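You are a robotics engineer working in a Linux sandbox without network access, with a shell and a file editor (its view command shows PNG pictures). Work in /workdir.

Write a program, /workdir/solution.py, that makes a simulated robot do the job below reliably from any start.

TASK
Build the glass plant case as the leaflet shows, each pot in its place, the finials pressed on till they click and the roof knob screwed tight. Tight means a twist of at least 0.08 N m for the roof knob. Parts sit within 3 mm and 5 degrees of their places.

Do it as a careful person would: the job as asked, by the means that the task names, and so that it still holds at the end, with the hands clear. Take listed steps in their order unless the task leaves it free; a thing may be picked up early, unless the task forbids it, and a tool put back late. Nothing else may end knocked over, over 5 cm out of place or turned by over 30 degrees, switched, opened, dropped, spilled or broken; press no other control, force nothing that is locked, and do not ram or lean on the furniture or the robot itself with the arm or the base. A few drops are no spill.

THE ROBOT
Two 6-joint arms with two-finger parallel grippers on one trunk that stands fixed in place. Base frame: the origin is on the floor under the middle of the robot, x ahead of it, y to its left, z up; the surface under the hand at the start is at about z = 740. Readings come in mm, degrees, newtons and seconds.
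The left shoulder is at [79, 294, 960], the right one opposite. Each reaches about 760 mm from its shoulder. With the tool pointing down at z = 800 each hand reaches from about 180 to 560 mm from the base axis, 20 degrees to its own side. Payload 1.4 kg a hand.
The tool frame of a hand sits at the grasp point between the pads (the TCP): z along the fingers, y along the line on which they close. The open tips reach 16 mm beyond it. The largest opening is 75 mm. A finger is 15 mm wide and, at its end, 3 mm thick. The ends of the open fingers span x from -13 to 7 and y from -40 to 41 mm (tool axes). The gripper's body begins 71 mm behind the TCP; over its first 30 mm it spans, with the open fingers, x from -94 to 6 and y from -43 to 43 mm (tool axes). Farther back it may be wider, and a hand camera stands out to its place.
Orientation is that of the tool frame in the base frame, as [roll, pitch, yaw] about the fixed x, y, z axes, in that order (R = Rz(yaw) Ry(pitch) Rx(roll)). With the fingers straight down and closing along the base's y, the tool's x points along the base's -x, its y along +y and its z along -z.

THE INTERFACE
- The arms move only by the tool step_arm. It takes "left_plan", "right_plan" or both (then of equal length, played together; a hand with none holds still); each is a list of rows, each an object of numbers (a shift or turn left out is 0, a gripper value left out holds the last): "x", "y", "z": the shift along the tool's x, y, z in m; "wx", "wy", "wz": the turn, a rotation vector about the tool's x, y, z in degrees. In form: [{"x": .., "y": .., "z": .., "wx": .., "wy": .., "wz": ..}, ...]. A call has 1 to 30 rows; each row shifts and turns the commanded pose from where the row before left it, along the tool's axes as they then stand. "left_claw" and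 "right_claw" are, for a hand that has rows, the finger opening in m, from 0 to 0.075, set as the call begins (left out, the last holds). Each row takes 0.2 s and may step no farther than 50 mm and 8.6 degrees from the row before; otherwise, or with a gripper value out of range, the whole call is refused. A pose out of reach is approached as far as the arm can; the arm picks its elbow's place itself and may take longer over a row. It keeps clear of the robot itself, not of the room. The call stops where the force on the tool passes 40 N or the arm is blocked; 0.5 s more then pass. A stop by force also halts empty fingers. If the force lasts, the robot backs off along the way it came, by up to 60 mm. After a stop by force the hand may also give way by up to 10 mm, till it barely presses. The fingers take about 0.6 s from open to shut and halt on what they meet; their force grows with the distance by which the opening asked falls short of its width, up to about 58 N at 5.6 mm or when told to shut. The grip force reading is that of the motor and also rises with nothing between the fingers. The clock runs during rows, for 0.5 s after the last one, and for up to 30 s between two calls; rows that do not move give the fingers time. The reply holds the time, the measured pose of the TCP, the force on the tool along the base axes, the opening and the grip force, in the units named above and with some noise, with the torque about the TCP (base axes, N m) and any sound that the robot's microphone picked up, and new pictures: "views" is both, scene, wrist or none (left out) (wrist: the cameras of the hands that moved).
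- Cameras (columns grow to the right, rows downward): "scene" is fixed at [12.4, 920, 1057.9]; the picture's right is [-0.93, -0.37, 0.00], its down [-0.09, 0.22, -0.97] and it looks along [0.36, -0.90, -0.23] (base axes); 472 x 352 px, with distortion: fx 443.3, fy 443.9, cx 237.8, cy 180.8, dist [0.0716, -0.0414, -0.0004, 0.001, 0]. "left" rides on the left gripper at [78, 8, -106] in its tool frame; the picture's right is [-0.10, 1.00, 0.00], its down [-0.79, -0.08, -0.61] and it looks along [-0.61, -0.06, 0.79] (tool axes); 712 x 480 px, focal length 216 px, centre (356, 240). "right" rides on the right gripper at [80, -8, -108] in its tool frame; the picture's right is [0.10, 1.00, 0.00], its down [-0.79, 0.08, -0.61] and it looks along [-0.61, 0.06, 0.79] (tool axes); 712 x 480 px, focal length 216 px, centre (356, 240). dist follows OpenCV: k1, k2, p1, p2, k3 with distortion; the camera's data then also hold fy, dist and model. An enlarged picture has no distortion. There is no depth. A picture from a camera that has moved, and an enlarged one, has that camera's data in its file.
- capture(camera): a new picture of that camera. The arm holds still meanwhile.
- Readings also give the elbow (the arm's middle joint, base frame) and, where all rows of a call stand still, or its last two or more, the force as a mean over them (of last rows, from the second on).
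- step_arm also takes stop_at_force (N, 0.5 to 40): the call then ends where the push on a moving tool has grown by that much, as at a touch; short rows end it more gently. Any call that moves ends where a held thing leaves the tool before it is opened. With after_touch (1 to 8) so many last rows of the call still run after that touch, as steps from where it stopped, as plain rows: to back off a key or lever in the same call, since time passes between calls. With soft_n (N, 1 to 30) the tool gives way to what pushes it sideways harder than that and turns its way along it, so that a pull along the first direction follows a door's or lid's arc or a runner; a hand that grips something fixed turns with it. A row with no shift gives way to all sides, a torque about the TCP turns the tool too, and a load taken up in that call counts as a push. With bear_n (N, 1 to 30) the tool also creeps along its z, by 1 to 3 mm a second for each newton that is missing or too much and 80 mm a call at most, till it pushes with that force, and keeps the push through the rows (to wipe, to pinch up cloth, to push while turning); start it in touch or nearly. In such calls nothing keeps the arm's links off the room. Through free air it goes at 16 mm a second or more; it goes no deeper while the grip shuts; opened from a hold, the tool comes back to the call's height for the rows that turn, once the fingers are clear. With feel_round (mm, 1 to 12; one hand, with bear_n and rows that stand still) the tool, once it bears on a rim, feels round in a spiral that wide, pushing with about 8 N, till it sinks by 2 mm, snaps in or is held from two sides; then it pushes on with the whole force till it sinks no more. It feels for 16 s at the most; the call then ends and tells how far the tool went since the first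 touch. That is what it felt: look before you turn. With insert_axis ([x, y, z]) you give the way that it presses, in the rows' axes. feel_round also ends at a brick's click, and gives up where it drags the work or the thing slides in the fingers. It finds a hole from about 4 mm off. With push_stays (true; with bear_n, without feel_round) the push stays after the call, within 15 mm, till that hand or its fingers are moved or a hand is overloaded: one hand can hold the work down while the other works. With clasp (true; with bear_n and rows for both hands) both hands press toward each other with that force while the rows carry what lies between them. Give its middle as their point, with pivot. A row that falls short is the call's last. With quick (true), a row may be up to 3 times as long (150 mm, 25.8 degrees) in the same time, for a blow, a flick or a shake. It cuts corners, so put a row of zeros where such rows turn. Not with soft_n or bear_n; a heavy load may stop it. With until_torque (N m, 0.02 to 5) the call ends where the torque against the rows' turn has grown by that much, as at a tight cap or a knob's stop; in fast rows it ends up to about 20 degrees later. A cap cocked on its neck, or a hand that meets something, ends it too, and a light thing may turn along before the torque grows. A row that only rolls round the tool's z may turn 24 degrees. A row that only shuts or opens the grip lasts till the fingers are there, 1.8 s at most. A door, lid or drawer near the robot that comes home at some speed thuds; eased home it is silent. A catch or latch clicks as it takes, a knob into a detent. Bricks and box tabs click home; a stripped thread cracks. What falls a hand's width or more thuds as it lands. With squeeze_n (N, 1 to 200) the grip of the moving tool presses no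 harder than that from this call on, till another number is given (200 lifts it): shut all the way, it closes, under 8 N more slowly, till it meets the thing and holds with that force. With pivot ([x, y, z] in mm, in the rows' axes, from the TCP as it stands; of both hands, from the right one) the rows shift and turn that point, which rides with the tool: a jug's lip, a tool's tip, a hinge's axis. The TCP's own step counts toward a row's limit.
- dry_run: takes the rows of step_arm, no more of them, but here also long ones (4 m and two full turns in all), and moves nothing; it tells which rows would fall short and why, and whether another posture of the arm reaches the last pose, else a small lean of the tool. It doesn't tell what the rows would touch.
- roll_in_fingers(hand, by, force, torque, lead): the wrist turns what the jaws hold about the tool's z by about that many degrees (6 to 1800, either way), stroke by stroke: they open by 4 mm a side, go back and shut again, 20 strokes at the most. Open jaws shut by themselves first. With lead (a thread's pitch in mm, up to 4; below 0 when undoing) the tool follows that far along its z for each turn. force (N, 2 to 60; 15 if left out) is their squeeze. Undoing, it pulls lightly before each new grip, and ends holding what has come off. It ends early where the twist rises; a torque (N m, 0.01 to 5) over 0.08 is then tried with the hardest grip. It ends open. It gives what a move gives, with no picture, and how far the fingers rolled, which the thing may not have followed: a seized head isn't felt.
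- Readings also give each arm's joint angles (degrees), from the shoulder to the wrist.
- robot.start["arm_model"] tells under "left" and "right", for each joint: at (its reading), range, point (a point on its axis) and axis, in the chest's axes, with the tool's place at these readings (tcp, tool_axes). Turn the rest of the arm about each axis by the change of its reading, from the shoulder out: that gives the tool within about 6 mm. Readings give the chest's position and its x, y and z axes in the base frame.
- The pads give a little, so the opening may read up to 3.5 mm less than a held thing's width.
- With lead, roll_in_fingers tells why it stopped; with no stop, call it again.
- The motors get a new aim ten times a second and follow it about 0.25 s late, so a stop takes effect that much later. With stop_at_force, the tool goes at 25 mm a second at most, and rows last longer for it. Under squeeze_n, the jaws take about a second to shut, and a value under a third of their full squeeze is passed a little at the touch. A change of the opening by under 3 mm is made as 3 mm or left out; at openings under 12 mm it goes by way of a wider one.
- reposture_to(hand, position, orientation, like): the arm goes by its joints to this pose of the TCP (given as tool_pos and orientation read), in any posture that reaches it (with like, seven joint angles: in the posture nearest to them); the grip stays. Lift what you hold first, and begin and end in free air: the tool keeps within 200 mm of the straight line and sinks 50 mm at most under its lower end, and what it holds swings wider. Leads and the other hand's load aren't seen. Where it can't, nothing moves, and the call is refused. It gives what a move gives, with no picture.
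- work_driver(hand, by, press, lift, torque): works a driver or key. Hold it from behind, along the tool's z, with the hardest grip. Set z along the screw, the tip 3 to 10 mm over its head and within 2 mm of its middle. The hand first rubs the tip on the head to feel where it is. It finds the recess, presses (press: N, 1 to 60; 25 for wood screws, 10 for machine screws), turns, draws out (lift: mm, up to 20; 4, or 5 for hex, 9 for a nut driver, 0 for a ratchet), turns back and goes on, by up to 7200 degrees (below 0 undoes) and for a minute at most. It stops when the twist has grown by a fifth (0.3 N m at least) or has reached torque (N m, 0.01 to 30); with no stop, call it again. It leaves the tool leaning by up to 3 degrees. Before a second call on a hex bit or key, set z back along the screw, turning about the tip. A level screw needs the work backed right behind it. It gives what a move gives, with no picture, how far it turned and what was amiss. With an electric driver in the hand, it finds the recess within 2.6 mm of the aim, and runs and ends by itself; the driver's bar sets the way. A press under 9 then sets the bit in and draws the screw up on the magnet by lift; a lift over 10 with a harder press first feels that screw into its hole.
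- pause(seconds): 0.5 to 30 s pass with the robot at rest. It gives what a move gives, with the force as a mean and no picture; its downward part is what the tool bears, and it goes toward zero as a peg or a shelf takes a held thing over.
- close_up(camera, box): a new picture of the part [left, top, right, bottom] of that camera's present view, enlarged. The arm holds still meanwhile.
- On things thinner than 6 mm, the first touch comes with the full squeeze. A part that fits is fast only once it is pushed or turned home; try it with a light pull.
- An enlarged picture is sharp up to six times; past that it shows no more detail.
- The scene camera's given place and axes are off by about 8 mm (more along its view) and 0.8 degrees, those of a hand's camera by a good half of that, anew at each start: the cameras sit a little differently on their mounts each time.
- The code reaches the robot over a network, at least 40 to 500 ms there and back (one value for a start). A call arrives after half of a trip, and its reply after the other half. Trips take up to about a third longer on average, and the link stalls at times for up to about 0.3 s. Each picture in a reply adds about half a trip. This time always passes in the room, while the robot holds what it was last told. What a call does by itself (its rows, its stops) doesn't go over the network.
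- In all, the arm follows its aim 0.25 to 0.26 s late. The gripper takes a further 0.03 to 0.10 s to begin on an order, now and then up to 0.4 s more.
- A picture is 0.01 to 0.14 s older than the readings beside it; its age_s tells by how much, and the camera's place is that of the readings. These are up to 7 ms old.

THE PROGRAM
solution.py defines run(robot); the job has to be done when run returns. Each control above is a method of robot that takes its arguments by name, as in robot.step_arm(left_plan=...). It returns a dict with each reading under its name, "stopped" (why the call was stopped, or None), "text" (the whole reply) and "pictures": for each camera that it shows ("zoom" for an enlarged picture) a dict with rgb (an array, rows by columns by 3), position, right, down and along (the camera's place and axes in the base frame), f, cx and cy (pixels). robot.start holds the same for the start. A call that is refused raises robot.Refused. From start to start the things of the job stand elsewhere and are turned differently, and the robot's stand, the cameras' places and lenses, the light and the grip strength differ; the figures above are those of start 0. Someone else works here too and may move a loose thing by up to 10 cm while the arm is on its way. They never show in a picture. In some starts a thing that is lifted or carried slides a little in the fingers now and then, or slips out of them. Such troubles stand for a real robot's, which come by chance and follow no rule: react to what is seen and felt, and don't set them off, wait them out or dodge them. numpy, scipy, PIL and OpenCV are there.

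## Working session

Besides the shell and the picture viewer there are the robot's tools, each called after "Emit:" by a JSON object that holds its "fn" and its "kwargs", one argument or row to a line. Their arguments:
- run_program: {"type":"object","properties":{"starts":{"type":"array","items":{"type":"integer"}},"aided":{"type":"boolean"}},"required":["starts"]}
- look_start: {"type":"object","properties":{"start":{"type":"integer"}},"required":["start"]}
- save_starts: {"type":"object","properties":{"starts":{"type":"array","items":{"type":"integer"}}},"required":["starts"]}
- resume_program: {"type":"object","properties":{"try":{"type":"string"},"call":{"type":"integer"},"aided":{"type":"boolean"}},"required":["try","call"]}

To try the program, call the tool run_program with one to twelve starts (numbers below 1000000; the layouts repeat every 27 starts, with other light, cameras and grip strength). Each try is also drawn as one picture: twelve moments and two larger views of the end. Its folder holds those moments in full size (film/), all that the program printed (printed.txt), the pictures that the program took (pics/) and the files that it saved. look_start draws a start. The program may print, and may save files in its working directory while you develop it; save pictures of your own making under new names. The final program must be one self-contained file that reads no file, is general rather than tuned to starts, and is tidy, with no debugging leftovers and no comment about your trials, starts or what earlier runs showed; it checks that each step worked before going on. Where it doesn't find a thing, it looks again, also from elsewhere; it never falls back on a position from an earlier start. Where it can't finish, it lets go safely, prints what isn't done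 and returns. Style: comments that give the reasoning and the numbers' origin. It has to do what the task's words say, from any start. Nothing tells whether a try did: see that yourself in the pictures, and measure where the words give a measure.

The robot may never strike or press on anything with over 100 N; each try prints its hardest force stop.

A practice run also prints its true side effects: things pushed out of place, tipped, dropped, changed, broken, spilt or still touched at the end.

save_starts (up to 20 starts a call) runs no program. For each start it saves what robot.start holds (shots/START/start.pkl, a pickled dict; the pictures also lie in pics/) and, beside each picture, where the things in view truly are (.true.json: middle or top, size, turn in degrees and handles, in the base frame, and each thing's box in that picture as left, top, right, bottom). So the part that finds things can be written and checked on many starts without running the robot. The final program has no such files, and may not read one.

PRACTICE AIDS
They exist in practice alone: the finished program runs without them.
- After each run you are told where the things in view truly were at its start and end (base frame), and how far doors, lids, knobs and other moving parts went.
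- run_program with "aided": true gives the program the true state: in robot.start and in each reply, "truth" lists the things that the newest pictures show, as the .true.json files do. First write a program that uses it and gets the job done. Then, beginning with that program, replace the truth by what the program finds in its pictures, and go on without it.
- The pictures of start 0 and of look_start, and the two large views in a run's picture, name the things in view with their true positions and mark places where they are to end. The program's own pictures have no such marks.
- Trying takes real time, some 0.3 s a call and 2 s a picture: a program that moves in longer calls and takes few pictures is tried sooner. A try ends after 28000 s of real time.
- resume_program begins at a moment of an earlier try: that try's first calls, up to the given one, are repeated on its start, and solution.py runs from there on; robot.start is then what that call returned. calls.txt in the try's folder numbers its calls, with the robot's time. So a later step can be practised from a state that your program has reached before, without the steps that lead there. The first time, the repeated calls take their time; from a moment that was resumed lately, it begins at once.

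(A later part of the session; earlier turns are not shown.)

```bash
cd /workdir/dev/src; cat 70_plan.py
```

```text
# ---------------------------------------------------------------------------------------------
# Planning: which hand takes a part in which way, and where the plinth has to stand for that
# ---------------------------------------------------------------------------------------------

LIFT = 26  # a part is lifted straight by this much: the holders' holes are up to 20 mm deep
THREAD = 5.2  # how far the knob sinks as it is screwed on, in about six turns
DETOUR = 0.9  # the cost of putting a part down on the way; an easy hold costs about 0.3


class Seat:
    """A place for a part, on the table or in a `base`.

    entry:  how far above that place the part may first touch what guides it
    aim:    how well it has to be aimed there
    home:   a part that comes to rest lower than this is in; one that rests higher is caught
    guides: the kinds of things in the base that tell best where the place is
    """

    def __init__(self, local, base=None, entry=0.0, aim=0.8, home=3.5, guides=()):
        self.local, self.base = local, base
        self.entry, self.aim, self.home, self.guides = entry, aim, home, guides

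    @property
    def pose(self):
        return self.base.pose @ self.local if self.base else self.local


class Leg:
    """One carry: the arm, its pose in the part's frame, its opening, and the seat with the spin
    about z at which the part arrives there. `choice` is the hold's place in a table of costs."""

    def __init__(self, arm, grip, opening, seat, spin=np.eye(4), choice=None):
        self.arm, self.grip, self.opening = arm, grip, opening
        self.seat, self.spin, self.choice = seat, spin, choice


def raked(thing, frames):
    """Where the middle of a small part ends when the frame that lies round it is moved there."""
    inside = np.clip(place_of(inverse(frames), thing.middle), (-57, -32, 0), (57, 32, 40))
    return (frames[..., :3, :3] @ inside[..., None])[..., 0] + frames[..., :3, 3]


class Planner(Survey):
    def __init__(self, robot):
        super().__init__(robot)
        plinth = self.plinth
        self.kept_clear = []  # solids over the ways of the plinth and the rack
        self.coming = np.zeros((0, PLANES, 4))  # the room that the finished case will take
        self.rack_home = None  # where the rack stood before it was pulled
        self.rng = np.random.default_rng(0)
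        self.sockets = [Seat(shift(x, y, 7), plinth, 17, home=6) for x, y in SOCKETS]
        # A pane has to pass the posts' pins, which end 131 mm above the plinth's top.
        groove = functools.partial(Seat, base=plinth, entry=131, home=5, guides=(PLINTH, POST))
        self.grooves = {LONG_PANE: [groove(shift(0, y, 24)) for y in (55, -55)],
                        SHORT_PANE: [groove(flat_pose(x, 0, 24, 90)) for x in (80, -80)]}
        self.pins = [Seat(shift(x, y, 144), plinth, 11, home=6, guides=(FRAME, POST)) for x, y in SOCKETS]
        self.seats = {GRID: Seat(shift(z=6), plinth, 18, 1.1),
                      FRAME: Seat(shift(z=134), plinth, 21, 1.0, guides=(POST,)),
                      ROOF: Seat(shift(z=137), plinth, 29, 1.1, 3, (FRAME,)),
                      KNOB: Seat(shift(z=199.5 + THREAD), plinth, 3, 0.6, 1.3, (FRAME, FINIAL))}
        slots = [Seat(pane.local, self.rack, 20, home=6) for pane in self.panes]
        holes = [Seat(post.local, self.stand, 17, home=6) for post in self.posts]
        self.holes = {POST: holes + self.sockets, SHORT_PANE: slots[:2], LONG_PANE: slots[2:]}

    def ease(self, kind, poses, rise, solids=None):
        """Costs [pose, arm, spin, grip] of holding a thing at these poses: for joints near their
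        limits, a leaning hand and, if solids are given, little room and a blocked view."""
        poses = np.reshape(poses, (-1, 4, 4))
        upright = lean_of(poses[0]) < 45
        spins = kind.spins if upright else kind.spins[:1]
        usable = kind.level | (not upright)
        tools = poses[:, None, None] @ spins[:, None] @ kind.grips[usable]
        path = np.array([tools, tools @ shift(z=-kind.back), raised(tools, rise)])
        costs = np.full((len(poses), 2, len(spins), len(usable)), np.inf)
        for index, arm in enumerate(self.arms):
            q = arm.joints_for(path)
            slack = arm.kin.slack(q).min(0)
            cost = np.where(slack > 1.5, np.exp(-np.abs(slack) / 7), np.inf) + ((180 - lean_of(tools)) / 90) ** 2
            for opening in np.unique(kind.openings) if solids is not None else ():
                some = np.isfinite(cost) & (kind.openings[usable] == opening)
                if some.any():
                    room = self.clearance(arm, q[:, some], opening, solids).reshape(3, -1).min(0)
                    cost[some] += np.where(room > -1, 0.9 * np.exp(-np.abs(room + 1) / 4), np.inf)
                    eyes = place_of(path[1][some], arm.model.given_mount[:3, 3])
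                    cost[some] += np.mean([hidden(solids, point, eyes, -1)
                                           for point in apply(poses[0], thinned(kind.shape.hull, 7))], 0)
            costs[:, index][..., usable] = cost
        costs[..., kind.exact:] += 0.15
        return costs + 0.6 * kind.askew

    def takeable(self, thing, solids):
        return np.isfinite(self.ease(thing.kind, thing.pose, LIFT, solids)).any()

    def loose(self):
        """The parts that lie on the table by themselves."""
        return [thing for thing in self.things
                if len(thing.kind.grips) and not (thing.base or thing.lost or thing is self.plinth)]

    def is_free(self, seat):
        return all(norm(thing.pose[:3, 3] - seat.pose[:3, 3]) > 5 for thing in self.things)

    def ground(self, without=()):
        """The things on the table as plain boxes."""
        return [thing.shape.bounds @ inverse(thing.pose) for thing in self.things
                if not (thing in without or thing.base or thing.lost)]

    def spots(self, thing):
        """Free seats where a part may be put down and taken anew. Room that is kept clear is only
        used if there is no other."""
        holes = [seat for seat in self.holes.get(thing.kind, ()) if self.is_free(seat)]
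        if thing.kind in self.holes and (thing.kind is not POST or thing.base in (self.stand, self.plinth)):
            return holes
        x, y, yaw = self.rng.uniform((200, -560, 0), (680, 600, 360), (16000, 3)).T
        yaw[::2] = 90 * np.round(yaw[::2] / 90)  # a large part fits best along the table's edge
        stances = np.array([thing.kind.stances[0], thing.stance(thing.pose)])
        poses = flat_pose(x, y, TABLE, yaw) @ stances[self.rng.integers(0, 2, len(x))]
        poses = poses[norm(poses[:, :2, 3] - thing.pose[:2, 3], axis=1) > 15]
        for avoided in (self.ground([thing]), self.kept_clear):
            free = poses
            for point in (thing.shape.middle, *self.rng.permutation(thing.shape.filling)):
                points = place_of(free, point) * [1, 1, 0] + [0, 0, TABLE + 5]
                free = free[(depth_outside(np.array(avoided), points) > 12) & (self.on_mat(points) > 3)]
            poses = free if len(free) > 2 or avoided is not self.kept_clear else poses
        return holes + [Seat(pose, aim=4, home=6) for pose in poses[:200]]

    def plan(self, thing, seat, detour=DETOUR, failed=(), held=None):
        """The next leg towards the seat: straight there, or to a spot where it can be taken in a
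        better way or by the other hand. Without a seat, just to any free spot. The legs that have
        `failed` blur the costs, so that they are not tried over and over. `held` is the leg under way."""
        kind, now = thing.kind, self.solids([thing])
        later = now if seat else np.concatenate([now, self.coming])

        def costs_at(seat, solids=now):
            costs = self.ease(kind, seat.pose, max(seat.entry + 12, LIFT), solids)[0]
            if seat is self.seats[KNOB]:  # the hand has to go on turning from there
                costs = costs + 0.15 * sum(np.isinf(np.roll(costs, spins, 1)) for spins in range(1, 11))
            if seat.base:
                costs[..., kind.exact:] = np.inf
            for leg in filter(None, failed):
                costs[leg.choice[0], :, leg.choice[2]] += 0.6 if leg.seat is seat else 0.15
            return costs + self.rng.uniform(0, 0.15 * len(failed), costs.shape)

        if held:
            here = np.full((2, kind.fold, len(kind.grips)), np.inf)
            here[held.choice] = 0
        else:
            here = costs_at(Seat(thing.pose))
        start, best = here.min(1), (np.inf,)
        if seat:
            there = costs_at(seat)
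            end = there.min(1)
            best = ((start + end).min(), seat, there)

        def by_way_of(costs):
            hold = costs.min(-2)
            onward = (hold + end).min((-2, -1)) if seat else hold.min((-2, -1))
            # Where no single stop will do, one that gets the part into easy reach is a step ahead,
            # the more so if it can be stood upright from there.
            ahead = (hold + np.where(kind.level & (lean_of(kind.grips) > 120), 4, 6)).min((-2, -1))
            return (start + hold).min((-2, -1)) + np.minimum(onward, ahead) + detour

        if not seat or best[0] > start.min() + end.min() + detour:
            spots = self.spots(thing)
            rough = [by_way_of(self.ease(kind, spot.pose, LIFT)[0]) for spot in spots]
            for count, index in enumerate(np.argsort(rough)[:60]):
                costs = costs_at(spots[index], later)
                best = min(best, (by_way_of(costs), spots[index], costs), key=lambda way: way[0])
                if count >= 8 and best[0] < 5:
                    break
        if not np.isfinite(best[0]):
            raise Trouble("no hand can carry the %s" % thing.name)
        _, seat, there = best
        arm, grip = np.unravel_index((start + there.min(1)).argmin(), start.shape)
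        first, last = here[arm, :, grip].argmin(), there[arm, :, grip].argmin()
        return Leg(self.arms[arm], kind.spins[first] @ kind.grips[grip], kind.openings[grip], seat,
                   kind.spins[last] @ inverse(kind.spins[first]), (arm, first, grip))

    def hardest(self, kind, seats):
        """Of the free seats the one that is hardest to reach: it goes first, while there is room."""
        seats = [seat for seat in seats if self.is_free(seat)]
        costs = self.ease(kind, [seat.pose for seat in seats], seats[0].entry + 12)
        arm = self.ease(kind, [thing.pose for thing in self.things if thing.kind is kind and thing.base is not self.plinth],
                        LIFT).min((0, 2, 3)).argmin()
        return seats[costs[:, arm, :, :kind.exact].min((1, 2)).argmax()]

    def turnable(self, arm, tools, knob):
        q = arm.joints_for(tools)
        return (arm.kin.slack(q) > 2) & (self.clearance(arm, q, 40, self.solids([knob])) > 1)

    def stroke(self, knob):
        """The arm and the tool poses for the longest clockwise turn of the knob. The fingers are
        44 mm off the wrist's axis, so turning takes reach, of which a leaning hand has more. They
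        hold deep, since the knob will sink."""
        ways = []
        for arm, lean in itertools.product(self.arms, (0, 15, 30)):
            grip = pinches((0, 0, 18 - THREAD), 7, (lean,))[0] @ shift(x=3)
            tools = knob.pose @ turn(Z_AXIS, -np.arange(0, 540, 6)) @ grip
            fine = self.turnable(arm, tools, knob) & self.turnable(arm, tools @ shift(z=-KNOB.back), knob)
            for first in np.flatnonzero(fine[:60]):
                count = np.logical_and.accumulate(fine[first:first + 26]).sum()
                ways.append((6 * count - 2 * lean, arm, tools[first:first + count]))
        if not ways:
            raise Trouble("no hand can turn the knob")
        return max(ways, key=lambda way: way[0])[1:]

    def slide_leg(self, thing, handle, goal, solids):
        """The cost and the leg for sliding a thing to a goal by a handle that is part of it."""
        kind, poses = handle.kind, between(thing.pose, goal, np.linspace(0, 1, 3)) @ inverse(thing.pose) @ handle.pose
        costs = sum(self.ease(kind, pose, 0, solids)[0] for pose in poses)
        arm, spin, grip = np.unravel_index(costs.argmin(), costs.shape)
        return costs.min(), Leg(self.arms[arm], kind.spins[spin] @ kind.grips[grip], kind.openings[grip], Seat(goal))

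    def rake_way(self, thing, solids):
        """How the frame may serve to draw in a small part that lies out of reach: the seat at
        which it is laid round the part and the one to which it is pulled, or None."""
        base = min((arm.kin.base for arm in self.arms), key=lambda base: norm(thing.middle[:2] - base))
        yaw, x, y, aside, pull = combinations(range(0, 180, 15), (-43, 0, 43), (-21, 0, 21), range(-30, 31, 15), (60, 90))
        far = flat_pose(*thing.middle[:2], TABLE, yaw) @ shift(-x, -y)
        way = turn(Z_AXIS, bearing(base - thing.middle[:2]) + aside)[:, :3, 0] * pull[:, None]
        near = shift(*way.T) @ far
        drawn = norm(raked(thing, near)[:, :2] - base, axis=1)
        fits = drawn < 660
        for part in np.linspace(0, 1.2, 7):
            points = apply(shift(*part * way[fits].T) @ far[fits], rectangle(92, 67, 5, 8)[:, :3])
            fits[fits] = depth_outside(solids[1:], points).min(1, initial=99) > 9
        for index in np.flatnonzero(fits)[np.argsort(norm(far[fits, :2, 3] - base, axis=1))[:10]]:
            frame = Thing("frame", FRAME, far[index])
            if self.slide_leg(frame, frame, near[index], solids)[0] < 4:
                return Seat(far[index], entry=2 * (thing.middle[2] - TABLE), aim=3, home=6), near[index]
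        return None

    def rack_site(self):
        """Where the rack has to stand for the farthest pane in it, and to free the pots behind it;
        with the last pane it goes back. The wrist lies in the plane of a pane that the hand grips,
        so no lean of the hand helps with one that is out of reach."""
        now, family = self.rack.pose, self.family(self.rack)
        home = now if self.rack_home is None else self.rack_home
        pane = max(family[1:], key=lambda pane: pane.local[1, 3])
        pulls = np.arange(0, 200, 8)
        # A pull may end 14 mm short, since the pane rocks in its slot and the arm gives.
        sites, ends = (np.concatenate([[now], home @ shift(y=-ways)]) for ways in (pulls, np.maximum(pulls - 14, 0)))
        groove = self.hardest(pane.kind, self.grooves[pane.kind])
        there = np.minimum(self.ease(pane.kind, groove.pose, groove.entry + 12).min(2), 2)
        costs = (np.maximum(self.ease(pane.kind, ends @ pane.local, LIFT).min(2), 0.22) + there).min((1, 2))
        costs += gap(home, sites)[0] / (500 if family[2:] else 60) + 0.2 * (np.arange(len(sites)) > 0)
        rack = np.concatenate([thing.shape.solids @ inverse(thing.pose) for thing in family]) @ now
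        behind = [pot for pot in self.loose() if pot.kind is POT and place_of(inverse(home), pot.middle)[1] > 50]
        for index in np.argsort(costs):
            if all(self.takeable(pot, np.concatenate([self.FIXED, rack @ inverse(ends[index])])) for pot in behind):
                return sites[index]
        return sites[costs.argmin()]

    def swept(self, thing, goal):
        return list(thing.shape.bounds @ inverse(between(thing.pose, goal, np.linspace(0, 1, 8))))

    def in_the_way(self, thing, goal, room=10):
        solids = np.array(self.swept(thing, goal))
        others = [other for other in self.things if not (other is thing or other.base or other.lost)]
        return [other for other in others
                if depth_outside(solids, apply(other.pose, other.shape.filling) * [1, 1, 0] + [0, 0, TABLE + 5]).min() < room]

    def site_costs(self, sites):
        """How hard the building is with the plinth at each of these poses."""
        if len(sites) > 120:
            return np.concatenate([self.site_costs(some) for some in np.array_split(sites, 2)])
        total = np.zeros(len(sites))
        jobs = [(POST, self.sockets), *self.grooves.items(), (FINIAL, self.pins)]
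        for kind, seats in jobs + [(kind, [self.seats[kind]]) for kind in (FRAME, ROOF, KNOB)]:
            # Panes can't be handed over, and posts only by way of a socket.
            holder = {POST: self.stand, LONG_PANE: self.rack, SHORT_PANE: self.rack}.get(kind)
            extra = np.zeros(2)
            if holder:
                extra[np.argmax([norm(holder.middle[:2] - arm.kin.base) for arm in self.arms])] = 1 if kind is POST else 9
            for seat in seats:
                costs = self.ease(kind.sparse, sites @ seat.local, seat.entry + 12).min((2, 3))
                # A seat that is only just in reach may turn out not to be.
                total += np.minimum((costs + 3 * np.maximum(costs - 0.4, 0) + extra).min(1), 9)
        return total

    def best_site(self, stuck):
        """Where the plinth should stand, and the leg that drags it there (None if it does).
        Things in the way can be put aside, except those that are `stuck`."""
        plinth, now = self.plinth, self.plinth.pose
        x, y, spin = combinations(range(280, 470, 20), range(-60, 260, 24), range(-36, 37, 12))
        sites = flat_pose(x, y, TABLE, yaw_of(now) + spin)
        holders = self.swept(self.rack, self.rack_site())
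        holders += [thing.shape.bounds @ inverse(thing.pose) for thing in (self.stand, self.easel)]
        points = apply(sites, plinth.shape.filling[plinth.shape.filling[:, 2] < 5] + (0, 0, 5))
        room, inside = depth_outside(np.array(holders), points).min(1), self.on_mat(points).min(1)

        # Pulled by a wall, the plinth swings round like a trailer; its weight bears about 100 mm
        # from its middle. A hold will do if that swing is about the wanted one.
        holds = (PLINTH.spins[:, None] @ PLINTH.grips).reshape(-1, 4, 4)
        held = place_of(holds, (0, 0, 7))
        lever, way = held @ now[:3, :3].T, apply(sites, held) - apply(now, held)
        before, length = wrapped(bearing(lever) - bearing(way)), norm(lever[:, :2], axis=1)
        decay = np.exp(-norm(way, axis=2) * length / (length ** 2 + 100 ** 2))
        swing = 2 * np.degrees(np.arctan(np.tan(np.radians(before) / 2) * decay)) - before
        awkward = ((swing - spin[:, None]) / 8) ** 2 + (before / 110) ** 4

        keep = (room > 12) & (inside > -22) & (awkward.min(1) < 1.5)  # the table has a rim beyond the mat
        keep &= (gap(now, sites)[0] > 18) | (spin != 0)  # a drag is not more exact than that
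        sites, awkward = sites[keep], awkward[keep]
        costs = (self.site_costs(sites) + gap(now, sites)[0] / 250 + np.exp(-room[keep] / 20)
                 + np.maximum(-inside[keep], 0) / 30)
        best = (self.site_costs(now[None])[0] - 0.7, None)
        here = self.ease(PLINTH, now, 0, self.solids([plinth]))[0].reshape(2, -1)
        for index in np.argsort(costs)[:40]:
            site = sites[index]
            others = self.in_the_way(plinth, site)
            cost = costs[index] + sum(np.inf if other in stuck else 0.3 + other.shape.radius / 100
                                      for other in others)
            if cost < best[0]:
                there = self.ease(PLINTH, site, 0, self.solids([plinth] + others))[0].reshape(2, -1)
                hold = here + there + awkward[index]
                arm, grip = np.unravel_index(hold.argmin(), hold.shape)
                leg = Leg(self.arms[arm], holds[grip], PLINTH.openings[0], Seat(site))
                best = min(best, (cost + hold.min() / 2, leg), key=lambda way: way[0])
        return best[1]
```

```bash
cd /workdir; cat dev/held.py; ls -d runs/* | tr '\n' ' '
```

```text
import sys,re,glob,numpy as np
for d in sys.argv[1:]:
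  for f in sorted(glob.glob(f'/workdir/runs/{d}*/trace.txt')):
    out=[];last=None;fresh=False
    for l in open(f):
        if ' leg ' in l: fresh=True; lean=re.findall(r'lean (\d+)',l)
        m=re.search(r'\[(\d+) .*fit#\d+ (\w+)\(held\) sh ([\d.]+) n \d+ su [\d.]+ d \[(.*?)\]',l)
        if m and fresh:
            v=np.array(m[4].split(),float); fresh=False
            if m[2]=='finial' or np.linalg.norm(v[:3])>3: out.append('%s%s:%s[%.1f,%.1f|%.0f]%s'%(m[2][:3],m[1],lean[0],np.hypot(*v[:2]),v[2],np.linalg.norm(v[3:]),'' if float(m[3])>.6 else '?'))
        if 'lost its load' in l: out.append('LOST'+l.split()[0])
    print(f.split('/')[-2],' '.join(out))
runs/003_start6 runs/004_start4 runs/005_start6 runs/006_start3 runs/007_start3 runs/007_start30 runs/008_start3 runs/009_start3 runs/010_start3 runs/011_start12 runs/011_start3 runs/012_start26 runs/012_start3 runs/012_start9 runs/013_start0 runs/013_start1 runs/013_start10 runs/013_start11 runs/013_start13 runs/013_start14 runs/013_start2 runs/013_start4 runs/013_start5 runs/013_start6 runs/013_start7 runs/013_start8 runs/014_start0 runs/015_start0 runs/016_start0 runs/017_start0 runs/018_start15 runs/019_start0 runs/020_start0 runs/021_start0 runs/022_start0 runs/023_start0 runs/024_start0 runs/025_start0 runs/026_start0 runs/027_start0 runs/028_start0 runs/029_start0 runs/030_start0 runs/031_start0 runs/032_start1 runs/033_start4 runs/034_start28 runs/035_start28 runs/036_start48 runs/037_start31 runs/038_start31 runs/039_start39 runs/040_start53 runs/041_start43 runs/042_start43 runs/043_start43 runs/044_start43 runs/045_start45 runs/046_start46 runs/047_start29 runs/047_start49 runs/048_start29 runs/049_start29 runs/050_start29 runs/051_start29 runs/052_start44 runs/052_start47 runs/053_start40 runs/053_start50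 runs/053_start51 runs/053_start52 runs/053_start56 runs/053_start72 runs/054_start56 runs/055_start56 runs/056_start56 runs/057_start56 runs/058_start56 runs/059_start81 runs/059_start82 runs/059_start83 runs/059_start84 runs/059_start85 runs/059_start86 runs/059_start87 runs/059_start88 runs/059_start89 runs/059_start90 runs/059_start91 runs/059_start92 runs/060_start82 runs/061_start88 runs/062_start82 
```

```bash
cd /workdir/dev/src; cat 35_kinds.py; cat 65_survey.py
```

```text
def pinches(point, below, tilts, headings=(0,)):
    """Tool poses that pinch a point, with the lowest corner of the fingertips `below` mm under it."""
    heading, tilt = combinations(headings, tilts)
    t = np.radians(tilt)
    return pointing(point, heading, tilt, back=15.5 - (below - 6.2 * np.abs(np.sin(t))) / np.cos(t))


class Kind:
    """How things of one shape are found and held.

    fold:    how many times the shape repeats round its z
    width:   what is between the fingers
    back:    from how far off the fingers come, to start clear of it
    grips:   tool poses in its frame with which it can be set in its place
    rough:   further grips, only good for bringing it to a better spot or for turning it
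    stances: how it may lie on the table, the usual way first
    """

    def __init__(self, shape, fold, width=0, back=0, grips=(), rough=(), stances=(np.eye(4),), brass=False):
        self.shape, self.fold, self.width, self.back = shape, fold, width, back
        self.spins = turn(Z_AXIS, np.arange(fold) * 360 / fold)
        self.exact = sum(map(len, grips))
        self.grips = np.concatenate([np.zeros((0, 4, 4)), *grips, *rough])
        self.openings = max(width, 6) + np.where(np.arange(len(self.grips)) < self.exact, 14, 28)
        slant = np.abs(self.grips[:, 2, 1])  # of the line on which the fingers close, to its z
        self.level, self.askew = slant < 0.25, (slant >= 0.25) & (slant < 0.85)
        self.stances, self.brass = stances, brass

    @property
    def sparse(self):
        """The same with fewer ways to hold it, for quick estimates."""
        other = copy.copy(self)
        other.spins, other.grips = thinned(self.spins, 12), self.grips[:self.exact]
        other.level, other.askew = self.level[:self.exact], self.askew[:self.exact]
        return other


def lying(shape, height, lean=90):
    """The stance of a thing on its side, with its top towards +x and its origin at this height."""
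    return shift(-shape.middle[2], 0, height) @ turn(Y_AXIS, lean)


def toppled_grips(stance, z, below, tilts=(-31, -15, 0, 20, 35, 46, 52), headings=(0, 180)):
    """Grips at a point of the axis of a thing that has fallen over. A hand that leans far towards
    its foot can stand it up; the others can lay it down in a better direction for that."""
    return inverse(stance) @ pinches(place_of(stance, (0, 0, z)), below, tilts, headings)


ASKEW = np.add.outer((0, 180), (0, 25, -25, 50, -50)).ravel()  # headings along a lying thing and askew to it


def finial_kind():
    """A finial lies on its side and ends upright, so the hand's two tilts add up to a right angle.
    It is held as deep as the mat and the frame allow, or the least slide would lose it."""
    shape = turned_shape([(7.3, 0), (7.3, 12.9), (4.5, 16), (6.4, 20.1), (6.2, 21.7), (1, 29)])
    stance = lying(shape, 7.3)
    high, low, middle = apply(stance, [(0, 0, z) for z in (9.4, 8.6, 7)])  # on its collar
    grips = [pinches(high, 6.4, (0, -15, -31)), pinches(low, 6.4, (45, 50), (180,))]
    tilts = (-30, -15, 0, 20, 35, 46, 52)
    rough = [pinches(middle, 6.2, tilts, ASKEW)]
    # End on, the pads must cover its point with their lowest corner.
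    rough += [turn(Z_AXIS, heading) @ shift(x=0.08 * np.array(tilts)) @ pinches((0, 0, 7.3), 6.2, tilts)
              for heading in (72, 90, 108, 252, 270, 288)]
    grips, rough = ([inverse(stance) @ grip for grip in some] for some in (grips, rough))
    grips.append(pinches((0, 0, 10), 6.5, (-15, 0, 15, 30)))
    return Kind(shape, 24, 14.6, 30, grips, rough, (stance, np.eye(4)), brass=True)


def pot_kind():
    shape = pot_shape()
    fallen = lying(shape, 13.5, 79.6)  # on its foot's edge and its rim's
    return Kind(shape, 24, 38, 52, [pinches((0, 0, 33.5), 7, (-15, 0, 15, 30))],
                [pinches((0, 0, 33.5), 8, (40, 48, 54, 59)), toppled_grips(fallen, 31, 10, headings=ASKEW)], (np.eye(4), fallen))


def post_kind():
    """With its camera over a post the hand could not see the post's foot, so it leans little that way."""
    shape = post_shape()
    fallen = lying(shape, 8)
    grips = [pointing((0, 0, 112), 0, (-12, 0, 12, 24, 36, 46, 56)), toppled_grips(fallen, 112, 5.5, (-31,), (0,))]
    rough = [toppled_grips(fallen, z, 5.5, (-15, 0, 25, 46), ASKEW) for z in (35, 105)]
    return Kind(shape, 4, 16, 62, grips, rough, (fallen,))


def knob_kind():
    shape = turned_shape([(7, 0), (7, 9), (12.9, 13.3), (12.9, 22.4), (11.5, 24.5), (1, 29.3)])
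    fallen = lying(shape, 12.9)
    rough = [pinches((0, 0, 18), 8, (0, 47, 52, 55)), toppled_grips(fallen, 17, 8, headings=range(0, 360, 15))]
    return Kind(shape, 24, 26, 32, [pinches((0, 0, 18), 8, (15, 30, 40))], rough, (np.eye(4), fallen), brass=True)


TILTS = (-30, -15, 0, 15, 30, 44)  # beyond these, the camera or the wrist would touch the table
PLINTH = Kind(plinth_shape(), 2, 26.9, 24,
              [pinches((x, 59.5, 17), 7, TILTS[1:5], (0, 180)) for x in range(-56, 57, 14)]
              + [pinches((84.5, y, 17), 7, TILTS[1:5], (90, 270)) for y in range(-32, 33, 16)])
GRID = Kind(grid_shape(), 2, 5.6, 30, [pinches((0, y, 27), 10, np.arange(-30, 46, 7.5), (90,)) for y in (0, -6)])
# A pane is held deep, since the arm can't point down far out when it is high up. At other tilts
# than these, the fingers or the camera would meet a post.
LONG_PANE = Kind(pane_shape(75.5), 2, 3, 62, [pointing((-4, 0, 74), 0, (13, 19, 25, 30))])
SHORT_PANE = Kind(pane_shape(50.5), 2, 3, 62, [pointing((-4, 0, 74), 0, (23, 27))])
FRAME = Kind(frame_shape(), 2, 24.1, 22,
             [pinches((0, 55, 5), 3.5, TILTS, (0, 180)), pinches((80, 0, 5), 3.5, TILTS, (90, 270))])
ROOF = Kind(roof_shape(), 2, 20, 34, [pinches((0, 0, 56), 6, TILTS, (0, 90))],
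            [pinches((0, 0, 56), 6, (52, 58, 63), (0, 45, 90, 135))])
FINIAL, KNOB, POT, POST = finial_kind(), knob_kind(), pot_kind(), post_kind()
STAND, RACK = Kind(stand_shape(), 2), Kind(rack_shape(), 1)
EASEL = Kind(easel_shape(), 1)

# Shares of red, green and blue in the pictures.
BRASS = (0.51, 0.37, 0.12)
POT_COLOURS = {"orange": (0.58, 0.28, 0.14), "blue": (0.19, 0.32, 0.49),
               "yellow": (0.50, 0.39, 0.11), "white": (0.35, 0.34, 0.31)}


# ---------------------------------------------------------------------------------------------
# Finding the things
# ---------------------------------------------------------------------------------------------

def table_doubt(T, view, slid, unsure=1.3, spun=None):
    """How a thing may be off: slid over the table by so many mm and spun by so many degrees, and
    seen from a camera whose pose is good to about `unsure` mm and 0.3 times as many degrees."""
    spun = 0.7 * slid if spun is None else spun
    return np.hstack([doubt_about(T, shift(*T[:3, 3]), [slid, slid, 0.7, 0, 0, spun]),
                      doubt_about(T, view.pose, unsure * np.array([1, 1, 1, 0.3, 0.3, 0.3]))])


def as_one(things):
    return Group([(thing.shape, inverse(things[0].pose) @ thing.pose) for thing in things])


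class Survey(Bench):
    # Tool places (x, y, heading, tilt) from which the left hand sees its half of the table.
    SWEEP = ((300, 95, -25, 0), (370, 100, -20, 30), (300, 330, 0, 0), (400, 310, 0, 30),
             (290, 480, 15, 10), (380, 470, 0, 30))

    def __init__(self, robot):
        super().__init__(robot)
        self.calibration = Calibration({arm.hand: arm.model for arm in self.arms})
        self.mat = None
        self.eyes = []  # from where it has looked in vain
        self.plinth = self.add("plinth", PLINTH)
        self.rack, self.stand = self.add("pane rack", RACK), self.add("post stand", STAND)
        self.easel, self.frame = self.add("leaflet", EASEL), self.add("frame", FRAME)
        self.roof, self.grid = self.add("roof", ROOF), self.add("grid", GRID)
        self.knob = self.add("knob", KNOB)
        self.pots = [self.add("pot", POT) for _ in range(4)]
        self.finials = [self.add("finial", FINIAL) for _ in range(4)]
        self.posts = [self.add("post", POST, shift(x, 0, 5), self.stand) for x in (-69, -23, 23, 69)]
        self.panes = [self.add("pane", SHORT_PANE if y < 0 else LONG_PANE, shift(0, y, 5), self.rack)
                      for y in SLOTS]

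    def sight_fingers(self, arm):
        """The fingers are a known shape at a known place in the tool frame: they tell how the
        camera truly sits."""
        for opening in (25, 75):
            arm.set_fingers(opening)
            view = View(arm.picture((236, 160, 476, 322)), arm.model.mount())
            doubt = doubt_about(np.eye(4), view.pose, ArmModel.SPREAD[ArmModel.MOUNT])
            fit = fit_pose(finger_shape(arm.width), np.eye(4), doubt, [view])
            if fit.good():
                self.calibration.add_fingers(arm.hand, view, fit)
        self.calibration.solve()

    def first_sight(self, arm):
        """Finds the plinth while the arm's readings may still be 6 degrees off."""
        shape = PLINTH.shape
        for y, tilt in ((40, 12), (130, 25), (-60, 12), (220, 15), (-30, 30)):
            self.travel(arm, pointing((310, y + 30 * arm.side, 990), -25 * arm.side, tilt))
            view = arm.view()
            search = Search([view], 9, (450, 50), (330, 420))
            guesses = search.places(plan_edges(shape, np.eye(4)), range(0, 180, 5), 12)
            fits = [fit_pose(shape, T, table_doubt(T, view, 4, 8), [view]) for T in guesses]
            for fit in sorted(fits, key=lambda fit: -fit.share):
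                if not fit.good(0.6, 200):
                    continue
                # The top frame has nearly the same outline, only lower.
                T = raised(fit.pose, 7)
                if fit.share > fit_pose(FRAME.shape, T, table_doubt(T, view, 8, 8), [view]).share:
                    return view, fit
        raise Trouble("the plinth was not found")

    def calibrate(self, arm):
        """Looks at the plinth from postures as unlike as may be, and fits the arm's errors, till
        the pictures come out as foreseen."""
        plinth = self.plinth
        self.sight_fingers(arm)
        view, fit = self.first_sight(arm)
        if not plinth.lost and abs(wrapped(yaw_of(fit.pose) - yaw_of(plinth.pose))) > 90:
            T = fit.pose @ turn(Z_AXIS, 180)
            fit = fit_pose(plinth.shape, T, table_doubt(T, view, 4, 8), [view], rough=False)
        used, foreseen = [], 0
        while len(used) < 12:
            if fit.good(0.55, 100):
                foreseen = foreseen + 1 if gap(fit.pose, plinth.pose)[0] < 4 else 0
                self.calibration.add_sighting(arm.hand, arm.q, view, fit)
                self.calibration.solve()
                plinth.put(self.calibration.plinth)
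            used.append(arm.q)
            if len(used) >= 6 and foreseen >= 2:
                return
            tools, _, cost = self.viewpoints(arm, plinth.middle, 290, [plinth])
            unlike = norm((arm.joints_for(tools)[:, None] - used) * [1, 1, 1, 1, 1.5, 0.6], axis=2).min(1)
            self.travel(arm, *tools[np.argsort(cost - unlike / 40)])
            view = arm.view(plinth.middle, 135)
            for unsure in (3, 7, 14):
                fit = fit_pose(plinth.shape, plinth.pose, table_doubt(plinth.pose, view, 1, unsure), [view])
                if fit.good(0.55, 100):
                    break
        raise Trouble("the %s arm's pictures do not agree with its readings" % arm.hand)

    def sweep(self, arm):
        arm.set_fingers(0)
        views = []
        for x, y, heading, tilt in self.SWEEP:
            self.travel(arm, pointing((x, y * arm.side, 1005), heading * arm.side, tilt))
            views.append(arm.view(box=(166, 4, 546, 260)))  # the part above the fingers
        return views

    def look_at(self, point, radius, without=(), arms=None, like=None):
        """A picture of a point from a good place, not far from the posture `like` if one is given,
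        and not from where it has looked in vain."""
        options = []
        for arm in arms or self.arms:
            tools, eyes, cost = self.viewpoints(arm, point, max(240, 150 + radius), without)
            way = norm((arm.joints_for(tools) - (arm.q if like is None else like)) * self.PACE, axis=1)
            cost += way / 700 + 0.2 * arm.parked + sum(np.exp(-norm(eyes - eye, axis=1) / 90) for eye in self.eyes)
            if len(cost):
                options.append((cost.min(), arm.side, arm, tools[np.argsort(cost)]))
        if not options:
            raise Trouble("there is no place to look from")
        _, _, arm, tools = min(options)
        self.travel(arm, *tools)
        return arm.view(point, radius)

    def on_mat(self, points):
        """How far points lie inside the mat's outline."""
        corners = self.mat
        inwards = unit((np.roll(corners, -1, 0) - corners) @ [[0, 1], [-1, 0]])
        return (points[..., :2] @ inwards.T - (corners * inwards).sum(1)).min(-1)

    def judge(self, thing, guess, views, spun):
        """Fits a thing in the two views that should show most of it. Gives a merit (true ones
        reach 0.6 to 0.95), the pose and the colour within its outline."""
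        family = self.family(thing) if thing is self.stand else [thing]  # the stand is dark, its posts white
        shape, blockers = as_one(family), self.blockers(family)
        views = [view.behind(blockers) for view in views if view.shows(apply(guess, thing.shape.hull)).any()]
        views.sort(key=lambda view: -len(visible_edges(thing.shape, guess, view))
                   * (view.f / norm(view.eye - guess[:3, 3])) ** 1.5)
        unsure = 3 if thing.kind.brass else 1.3  # its dark rim can make brass look smaller, so farther
        fits = [fit_pose(shape, guess, table_doubt(guess, view, 4, unsure, spun), [view]) for view in views[:2]]
        if not fits:
            return 0.0, guess, None
        merit = np.mean([max(fit.share * min(fit.count / 20, 1) - 0.008 * fit.surprise ** 2, 0) for fit in fits])
        if thing.kind.brass:
            merit *= np.mean([brassiness(thing.shape, fit.pose, view) for fit, view in zip(fits, views)])
        colours = outline_colours(thing.shape, fits[0].pose, views[0], 2) if thing.kind is POT else np.ones((1, 3))
        return merit, fits[0].pose, np.median(shares(colours), 0)

    def guesses(self, thing, search, stances, count):
        """Where the search's views may show such a thing, best first."""
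        kind, guesses = thing.kind, [(0.0, NOWHERE, None)]
        others = self.solids()[len(self.FIXED + self.barred):]
        liking = self.on_mat(search.cells) > (5 if kind is POST else -75)  # the pale rim looks like a post
        liking &= depth_outside(others, search.cells + (0, 0, 12)) > 5
        liking &= search.cells[..., 0] > self.mat[:, 0].min() - 25  # beyond the table's rim is the floor
        if kind.brass:
            liking = liking * (np.clip(search.brass(9), 0, 0.15) + 0.02)
        step = int(np.clip(300 / thing.shape.radius, 2, 15))  # so that no edge is skipped by over 5 mm
        for stance in stances:
            lopsided = lean_of(stance) > 45 or self.family(thing)[1:]
            yaws = range(0, 360 if lopsided else 360 // kind.fold, step)
            if kind is EASEL:  # it faces the robot from behind the work
                liking &= (search.cells[..., 0] > self.plinth.pose[0, 3] + 70)
                liking &= (search.cells[..., 0] < self.mat[:, 0].min() + 540)
                yaws = range(-30, 31, step)
            for T in search.places(plan_edges(as_one(self.family(thing)), stance), yaws, count, liking):
                guesses.append(self.judge(thing, T @ stance, search.views, step))
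        # The yellow pot passes for brass, but two things can't share a place.
        guesses = [guess for guess in guesses
                   if kind is EASEL or depth_outside(others, apply(guess[1], thing.shape.hull)).min() > -5]
        return sorted(guesses, key=lambda guess: -guess[0])

    def find(self, things, search, stances):
        """Finds those of these alike things that are lost. A doubtful guess gets a close look."""
        missing = [thing for thing in things if thing.lost]
        kind, vain = things[0].kind, []
        for merit, pose, colour in self.guesses(missing[0], search, stances, 5 + len(missing) * (8 if kind.brass else 3)):
            middle = place_of(pose, kind.shape.middle)
            if not missing or merit < 0.3 or len(vain) > 3:
                break
            if any(norm(middle - other) < 14 for other in vain + [thing.middle for thing in self.things]):
                continue
            if merit < 0.7 and kind is not EASEL:
                view = self.look_at(middle, kind.shape.radius + 55).behind(self.blockers())
                closer = Search([view], 4, middle[:2], [kind.shape.radius + 30] * 2)
                merit, pose, colour = self.guesses(missing[0], closer, stances, 4)[0]
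            if merit > 0.5:
                missing[0].colour = colour
                missing.pop(0).lay(pose)
            else:
                vain.append(middle)
        return not missing

    def look_for(self, things, near, stances=None, spots=99):
        """Looks where the things were, from two sides, and then all over the mat."""
        low, high = self.mat.min(0), self.mat.max(0)
        grid = combinations(np.arange(low[0] + 70, 790, 170), np.linspace(low[1] + 70, high[1] - 70, 6)).T
        self.eyes = []
        for x, y in ([near[:2]] * 2 + sorted(grid, key=lambda spot: norm(spot - near[:2])))[:spots]:
            try:
                view = self.look_at(np.array([x, y, TABLE + 10]), 110 + things[0].shape.radius)
                search = Search([view.behind(self.blockers())], 5, (x, y), (260, 260))
                if self.find(things, search, stances or things[0].kind.stances):
                    self.eyes = []
                    return True
                self.eyes = [view.eye]
            except Trouble:
                continue
        return False

    def survey(self):
        # Nothing of the kit stands higher than the posts, except the leaflet at the back.
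        self.barred = [box(0, 2000, -2000, 2000, 0, 900), box(600, 2000, -2000, 2000, 0, 1100)]
        for arm in self.arms:
            self.calibrate(arm)
        search = Search([view.behind(self.blockers()) for arm in self.arms[::-1] for view in self.sweep(arm)])
        self.mat = search.mat()
        for things in ([self.rack], [self.stand], [self.easel], [self.frame], [self.roof], [self.grid],
                       self.pots, [self.knob], self.finials):
            usual = things[0].kind.stances[:1]
            if not self.find(things, search, usual) and things[0] is not self.easel:
                known = [thing.middle for thing in things if not thing.lost] or [self.plinth.middle]
                # A finial or the knob may be hidden for now, and is looked for again in its turn.
                if not self.look_for(things, np.mean(known, 0), usual) and not things[0].kind.brass:
                    raise Trouble("a %s was not found" % things[0].name)
        self.name_pots()
        # Other work lies beside the mat, none of it higher than a pot.
        across = np.concatenate([self.mat[:, 1]] + [apply(thing.pose, thing.shape.hull)[:, 1] + side
                                                    for thing in self.things if not thing.lost for side in (20, -20)])
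        self.barred = [box(0, 2000, across.max() + 25, 2000, 0, TABLE + 70),
                       box(0, 2000, across.min() - 25, -2000, 0, TABLE + 70)]

    def name_pots(self):
        """Shares out the four colours so that they fit best, which a colour cast does not upset."""
        names = min(itertools.permutations(POT_COLOURS), key=lambda names: sum(
            norm(pot.colour - POT_COLOURS[name]) ** 2 for pot, name in zip(self.pots, names)))
        for pot, name in zip(self.pots, names):
            pot.name = name + " pot"
```

```bash
cd /workdir; python3 dev/held.py 04 05 06 2>&1 | cut -c1-330 | awk 'NF>1'; for f in runs/0[345]*/trace.txt; do grep -B3 "lost its load" $f | grep -E "leg|lost" | sed "s|^|$(dirname $f | cut -d/ -f2) |" | cut -c1-170; done
```

```text
040_start53 pos263:36[2.4,-2.2|1] pan338:19[3.1,-0.5|2]? fin582:50[0.5,-0.1|1] fin610:0[0.0,0.3|0] fin627:50[0.4,0.2|2] fin658:15[0.1,-1.5|1] fin692:46[1.1,0.8|3] fin706:45[0.7,0.5|0] LOST[757
041_start43 LOST[71 LOST[103 LOST[190 pos203:36[3.7,0.6|2] LOST[291
042_start43 LOST[291 LOST[420 LOST[454 fin468:15[1.0,0.9|0] fin496:15[1.1,1.1|1] fin513:50[1.4,0.5|3] fin541:45[1.0,-1.1|1] fin570:45[0.9,-1.4|1] LOST[594 LOST[632
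046_start46 fin459:15[0.1,1.2|0] fin475:50[1.0,-0.8|3] fin504:0[0.1,0.8|2] fin521:50[1.2,-1.2|2] fin546:20[1.9,2.4|0] fin561:50[0.3,-0.1|2] fin586:20[1.0,-0.2|1] fin602:50[0.3,-1.4|2]
047_start29 LOST[181
047_start49 fin495:31[1.0,0.3|0] fin531:20[0.1,0.1|0] fin551:50[1.4,-0.3|4] LOST[582 fin598:46[0.5,0.3|1] fin618:15[0.6,-1.7|0] fin649:35[0.8,-1.6|0]? fin667:50[2.0,-1.6|4]
049_start29 pan466:23[3.0,0.4|1] fin518:0[0.2,0.2|1] fin535:50[0.6,-0.3|2] fin561:31[0.9,0.5|1] fin587:0[0.6,1.6|0] fin603:50[0.9,-0.0|3] fin629:50[0.6,-1.7|2]
052_start44 fin425:0[0.4,0.1|0] fin445:50[1.4,-1.8|1] fin479:15[1.0,1.1|1] fin496:50[0.5,-1.4|2] fin524:15[1.8,-2.1|1] fin552:50[0.3,-0.7|1]
052_start47 gri99:8[0.5,-3.8|1] fin434:31[0.2,0.1|1] fin465:50[0.3,0.5|0] fin489:20[0.3,1.1|0] fin503:15[0.0,0.0|0]? fin508:15[0.1,-0.4|0] fin524:45[0.6,-0.2|0] fin550:35[2.5,2.1|2] fin569:50[0.9,-1.7|1]
053_start40 fin497:50[0.6,-1.1|3] fin523:0[1.2,2.1|1] fin539:50[0.5,-2.3|2] fin573:15[0.4,0.1|1] fin600:35[0.2,-0.4|0] fin617:50[0.6,-0.7|2]
053_start50 pos198:24[2.3,2.0|1] fin444:15[0.3,2.4|0] fin459:31[0.7,0.1|0]? fin487:15[0.4,-0.6|1] fin514:0[0.7,0.7|1] fin529:31[0.6,0.8|1] fin558:0[0.4,1.0|1] fin579:20[1.1,0.2|1] fin597:50[0.6,-0.5|2]
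053_start51 pos272:12[3.5,0.3|2] fin458:31[0.4,0.5|0] fin485:15[0.4,0.5|0] fin506:50[1.7,-0.6|3] fin531:0[1.0,1.2|1] fin546:50[0.5,-2.2|1] fin570:35[0.1,-0.3|1] fin585:50[0.9,0.3|4]
053_start52 fin434:0[0.2,0.7|1] fin453:50[0.7,-1.7|3] fin484:15[0.5,0.6|1] fin509:20[0.3,0.3|0] fin528:50[1.2,0.0|3] fin561:46[0.8,-0.4|2]? fin578:45[2.2,-0.5|0]
053_start72 fin199:15[0.3,1.7|1] pos218:59[0.9,-3.1|0] fra435:30[0.4,-4.6|1] fin460:15[0.5,0.4|1] fin493:31[0.3,0.0|1] fin524:20[0.5,0.9|0] fin543:50[1.8,0.7|3] fin569:0[1.2,1.0|1] fin583:45[0.2,-0.4|0]
059_start82 LOST[99 fin111:0[1.1,1.9|1] LOST[535 fin628:35[0.7,0.5|0] fin644:50[0.9,-1.0|2] fin671:50[0.3,-0.9|3] fin700:15[0.3,-0.3|1]
059_start83 pos205:12[3.0,-0.5|2] fin507:0[0.1,0.2|0] fin527:50[0.5,-0.1|3] fin556:31[0.1,0.3|1] fin583:0[0.6,0.1|0] fin603:50[0.9,0.4|3] fin635:50[0.5,-2.3|4]
059_start84 LOST[160 fra416:0[2.2,-5.3|1] fin435:30[1.1,0.8|2] fin458:15[0.2,-0.6|1] fin485:0[1.0,1.1|1] fin499:31[0.9,-0.1|1] fin527:0[0.8,0.9|1] fin541:31[0.5,1.2|0] fin570:50[0.7,-1.9|2] roo598:15[1.7,-5.0|0]
059_start88 fin478:20[0.8,1.8|1] fin492:0[0.0,0.0|0]? fin497:29[0.3,1.1|1] fin512:31[0.4,0.4|0] fin545:0[1.0,0.5|1] fin561:45[0.2,0.6|0] fin591:45[0.3,0.2|1] fin618:0[0.9,0.8|1] LOST[632
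059_start89 fin437:0[0.2,0.3|1] fin452:31[0.5,1.3|1] fin482:15[1.0,-1.2|0] fin510:15[0.0,0.0|0]? fin515:15[0.0,0.0|0]? fin519:15[0.6,0.5|1] fin533:31[1.9,0.7|1]? fin569:50[0.1,-0.5|1]
059_start90 gri106:15[0.8,-4.4|1] fin485:0[0.3,0.7|1] fin500:15[0.0,-1.2|0] fin533:45[0.1,0.7|0] fin563:45[1.2,0.6|1] fin590:46[0.6,2.3|1] fin608:50[1.2,0.0|3]
059_start92 fin447:15[0.2,0.1|0] fin477:15[1.2,-0.1|0] fin509:50[1.8,-0.0|4] fin538:0[0.4,1.1|1] fin555:45[1.8,-1.2|0]
060_start82 LOST[97 fin109:0[1.2,0.8|0]
061_start88 fin618:0[0.4,0.9|1] fin633:50[0.3,0.3|3]
062_start82 fin540:45[0.4,-0.8|0] fin561:0[0.1,0.3|0]
040_start53 [757 1520s]   TROUBLE the right hand lost its load
041_start43 [71 149s]   TROUBLE the left hand lost its load
041_start43 [103 201s]   TROUBLE the left hand lost its load
041_start43 [190 335s]   TROUBLE the right hand lost its load
041_start43 [291 491s]   TROUBLE the left hand lost its load
042_start43 [291 463s]   TROUBLE the left hand lost its load
042_start43 [420 812s]   TROUBLE the right hand lost its load
042_start43 [454 887s]   TROUBLE the right hand lost its load
042_start43 [594 1236s]   TROUBLE the right hand lost its load
042_start43 [632 1293s]   TROUBLE the left hand lost its load
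047_start29 [181 244s]   TROUBLE the right hand lost its load
047_start49 [582 700s]   TROUBLE the right hand lost its load
059_start82 [99 957s]   TROUBLE the right hand lost its load
059_start82 [535 1863s]   TROUBLE the left hand lost its load
059_start84 [160 1062s]   TROUBLE the left hand lost its load
059_start88 [632 2001s]   TROUBLE the left hand lost its load
```

```bash
cd /workdir; for x in 040_start53:757 047_start29:181 047_start49:582 059_start82:99 059_start82:535 059_start84:160 059_start88:632; do r=${x%:*}; c=${x#*:}; echo == $x; grep -n "^\[$c .*lost its load" runs/$r/trace.txt | cut -d: -f1 | while read n; do sed -n "1,${n}p" runs/$r/trace.txt | grep " leg " | tail -1 | cut -c1-150;  sed -n "$((n-3)),$((n-1))p" runs/$r/trace.txt | cut -c1-210; done; done
```

```text
== 040_start53:757
[749 1500s]  leg knob right from [ 436. -306.  766.] lean 40 to [373.  93. 971.] lean 40 plinth
[751 1509s]     judge knob 0.85 [ 439.38 -312.11  738.82] [0.5  0.38 0.12]
[753 1513s]    fit#119 knob sh 0.89 n 111 su 1.6 d [ 0.    0.67  2.17 -0.5   0.09  0.07] sd [0.29 0.09 0.11 0.22 0.28 1.1 ]
[757 1520s]   ! step_arm stopped in row 5 (right hand): the held thing left the tool; the commanded pose is now the measured one ['stopped in row 5 (right hand): the held thing left the tool; the commanded pose
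== 047_start29:181
[171 230s]  leg post right from [ 558. -174.  857.] lean 24 to [383. 122. 859.] lean 24 plinth
[174 233s]   look [ 626. -183.  751.]
[174 233s]     judge post stand 0.87 [ 628.2 -182.8  741.3] [0.33 0.33 0.33]
[176 235s]    fit#25 post sh 0.90 n 208 su 1.2 d [-0.04  1.11  1.38 -0.45 -0.03  0.09] sd [0.36 0.11 0.62 0.07 0.26 0.4 ]
== 047_start49:582
[572 689s]  leg finial right from [ 671. -352.  758.] lean 35 to [461. -57. 758.] lean 35 table
[575 694s]     judge finial 0.81 [ 675.76 -367.53  745.52] [0.33 0.33 0.33]
[577 696s]    fit#85 finial sh 0.78 n 70 su 1.3 d [-2.23 -1.55  0.28 -0.07  0.04  0.14] sd [0.24 0.43 0.11 0.64 0.31 0.32]
[582 700s]   ! step_arm stopped in row 5 (right hand): the held thing left the tool; the commanded pose is now the measured one ['stopped in row 5 (right hand): the held thing left the tool; the commanded pose 
== 059_start82:99
[89 933s]  leg finial right from [357.   9. 758.] lean 0 to [ 324. -339.  758.] lean 0 table
[92 941s]     judge finial 0.85 [347.48   0.   748.28] [0.33 0.33 0.33]
[94 944s]    fit#5 finial sh 0.85 n 85 su 1.0 d [-1.1   0.69  1.33  0.11  0.04  0.12] sd [0.41 0.06 0.23 0.22 0.3  0.35]
[99 957s]   ! step_arm stopped in row 17 (right hand): the held thing left the tool; the commanded pose is now the measured one ['stopped in row 17 (right hand): the held thing left the tool; the commanded pose
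== 059_start82:535
[525 1843s]  leg finial left from [ 264. -203.  757.] lean 45 to [426. 167. 906.] lean 45 plinth
[528 1849s]     judge finial 0.94 [ 259.98 -223.    748.33] [0.33 0.33 0.33]
[530 1851s]    fit#93 finial sh 0.92 n 79 su 1.8 d [-1.28  2.19  2.48 -0.28  0.12 -0.03] sd [0.19 0.06 0.6  0.24 0.23 0.38]
[535 1863s]   ! step_arm stopped in row 5 (left hand): the held thing left the tool; the commanded pose is now the measured one ['heard: thud', 'stopped in row 5 (left hand): the held thing left the tool; the c
== 059_start84:160
[142 1027s]  leg white pot left from [445. 382. 782.] lean 0 to [305. -44. 788.] lean 0 plinth
[153 1052s]    fit#22 plinth sh 0.99 n 241 su 0.9 d [0.01 0.88 0.12 0.1  0.24 0.09] sd [0.05 0.05 0.09 0.12 0.1  0.05]
[156 1056s]    fit#23 white pot(held) sh 0.86 n 176 su 0.4 d [-0.1  -0.04 -0.37 -0.01 -0.14 -0.  ] sd [0.15 0.06 0.41 0.11 0.12 0.6 ]
[156 1056s]    fit#24 plinth sh 0.99 n 233 su 1.1 d [-0.5   1.1   0.42  0.21  0.31  0.12] sd [0.05 0.06 0.1  0.13 0.11 0.05]
== 059_start88:632
[622 1987s]  leg finial left from [ 298. -300.  757.] lean 50 to [310. -29. 907.] lean 40 plinth
[625 1993s]     judge finial 0.78 [ 296.59 -324.93  747.64] [0.33 0.33 0.33]
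[627 1995s]    fit#116 finial sh 0.78 n 68 su 1.4 d [-0.42  2.17  1.49 -0.22  0.02 -0.15] sd [0.16 0.08 0.71 0.31 0.23 0.39]
[632 2001s]   ! step_arm stopped in row 5 (left hand): the held thing left the tool; the commanded pose is now the measured one ['stopped in row 5 (left hand): the held thing left the tool; the commanded pose i
```

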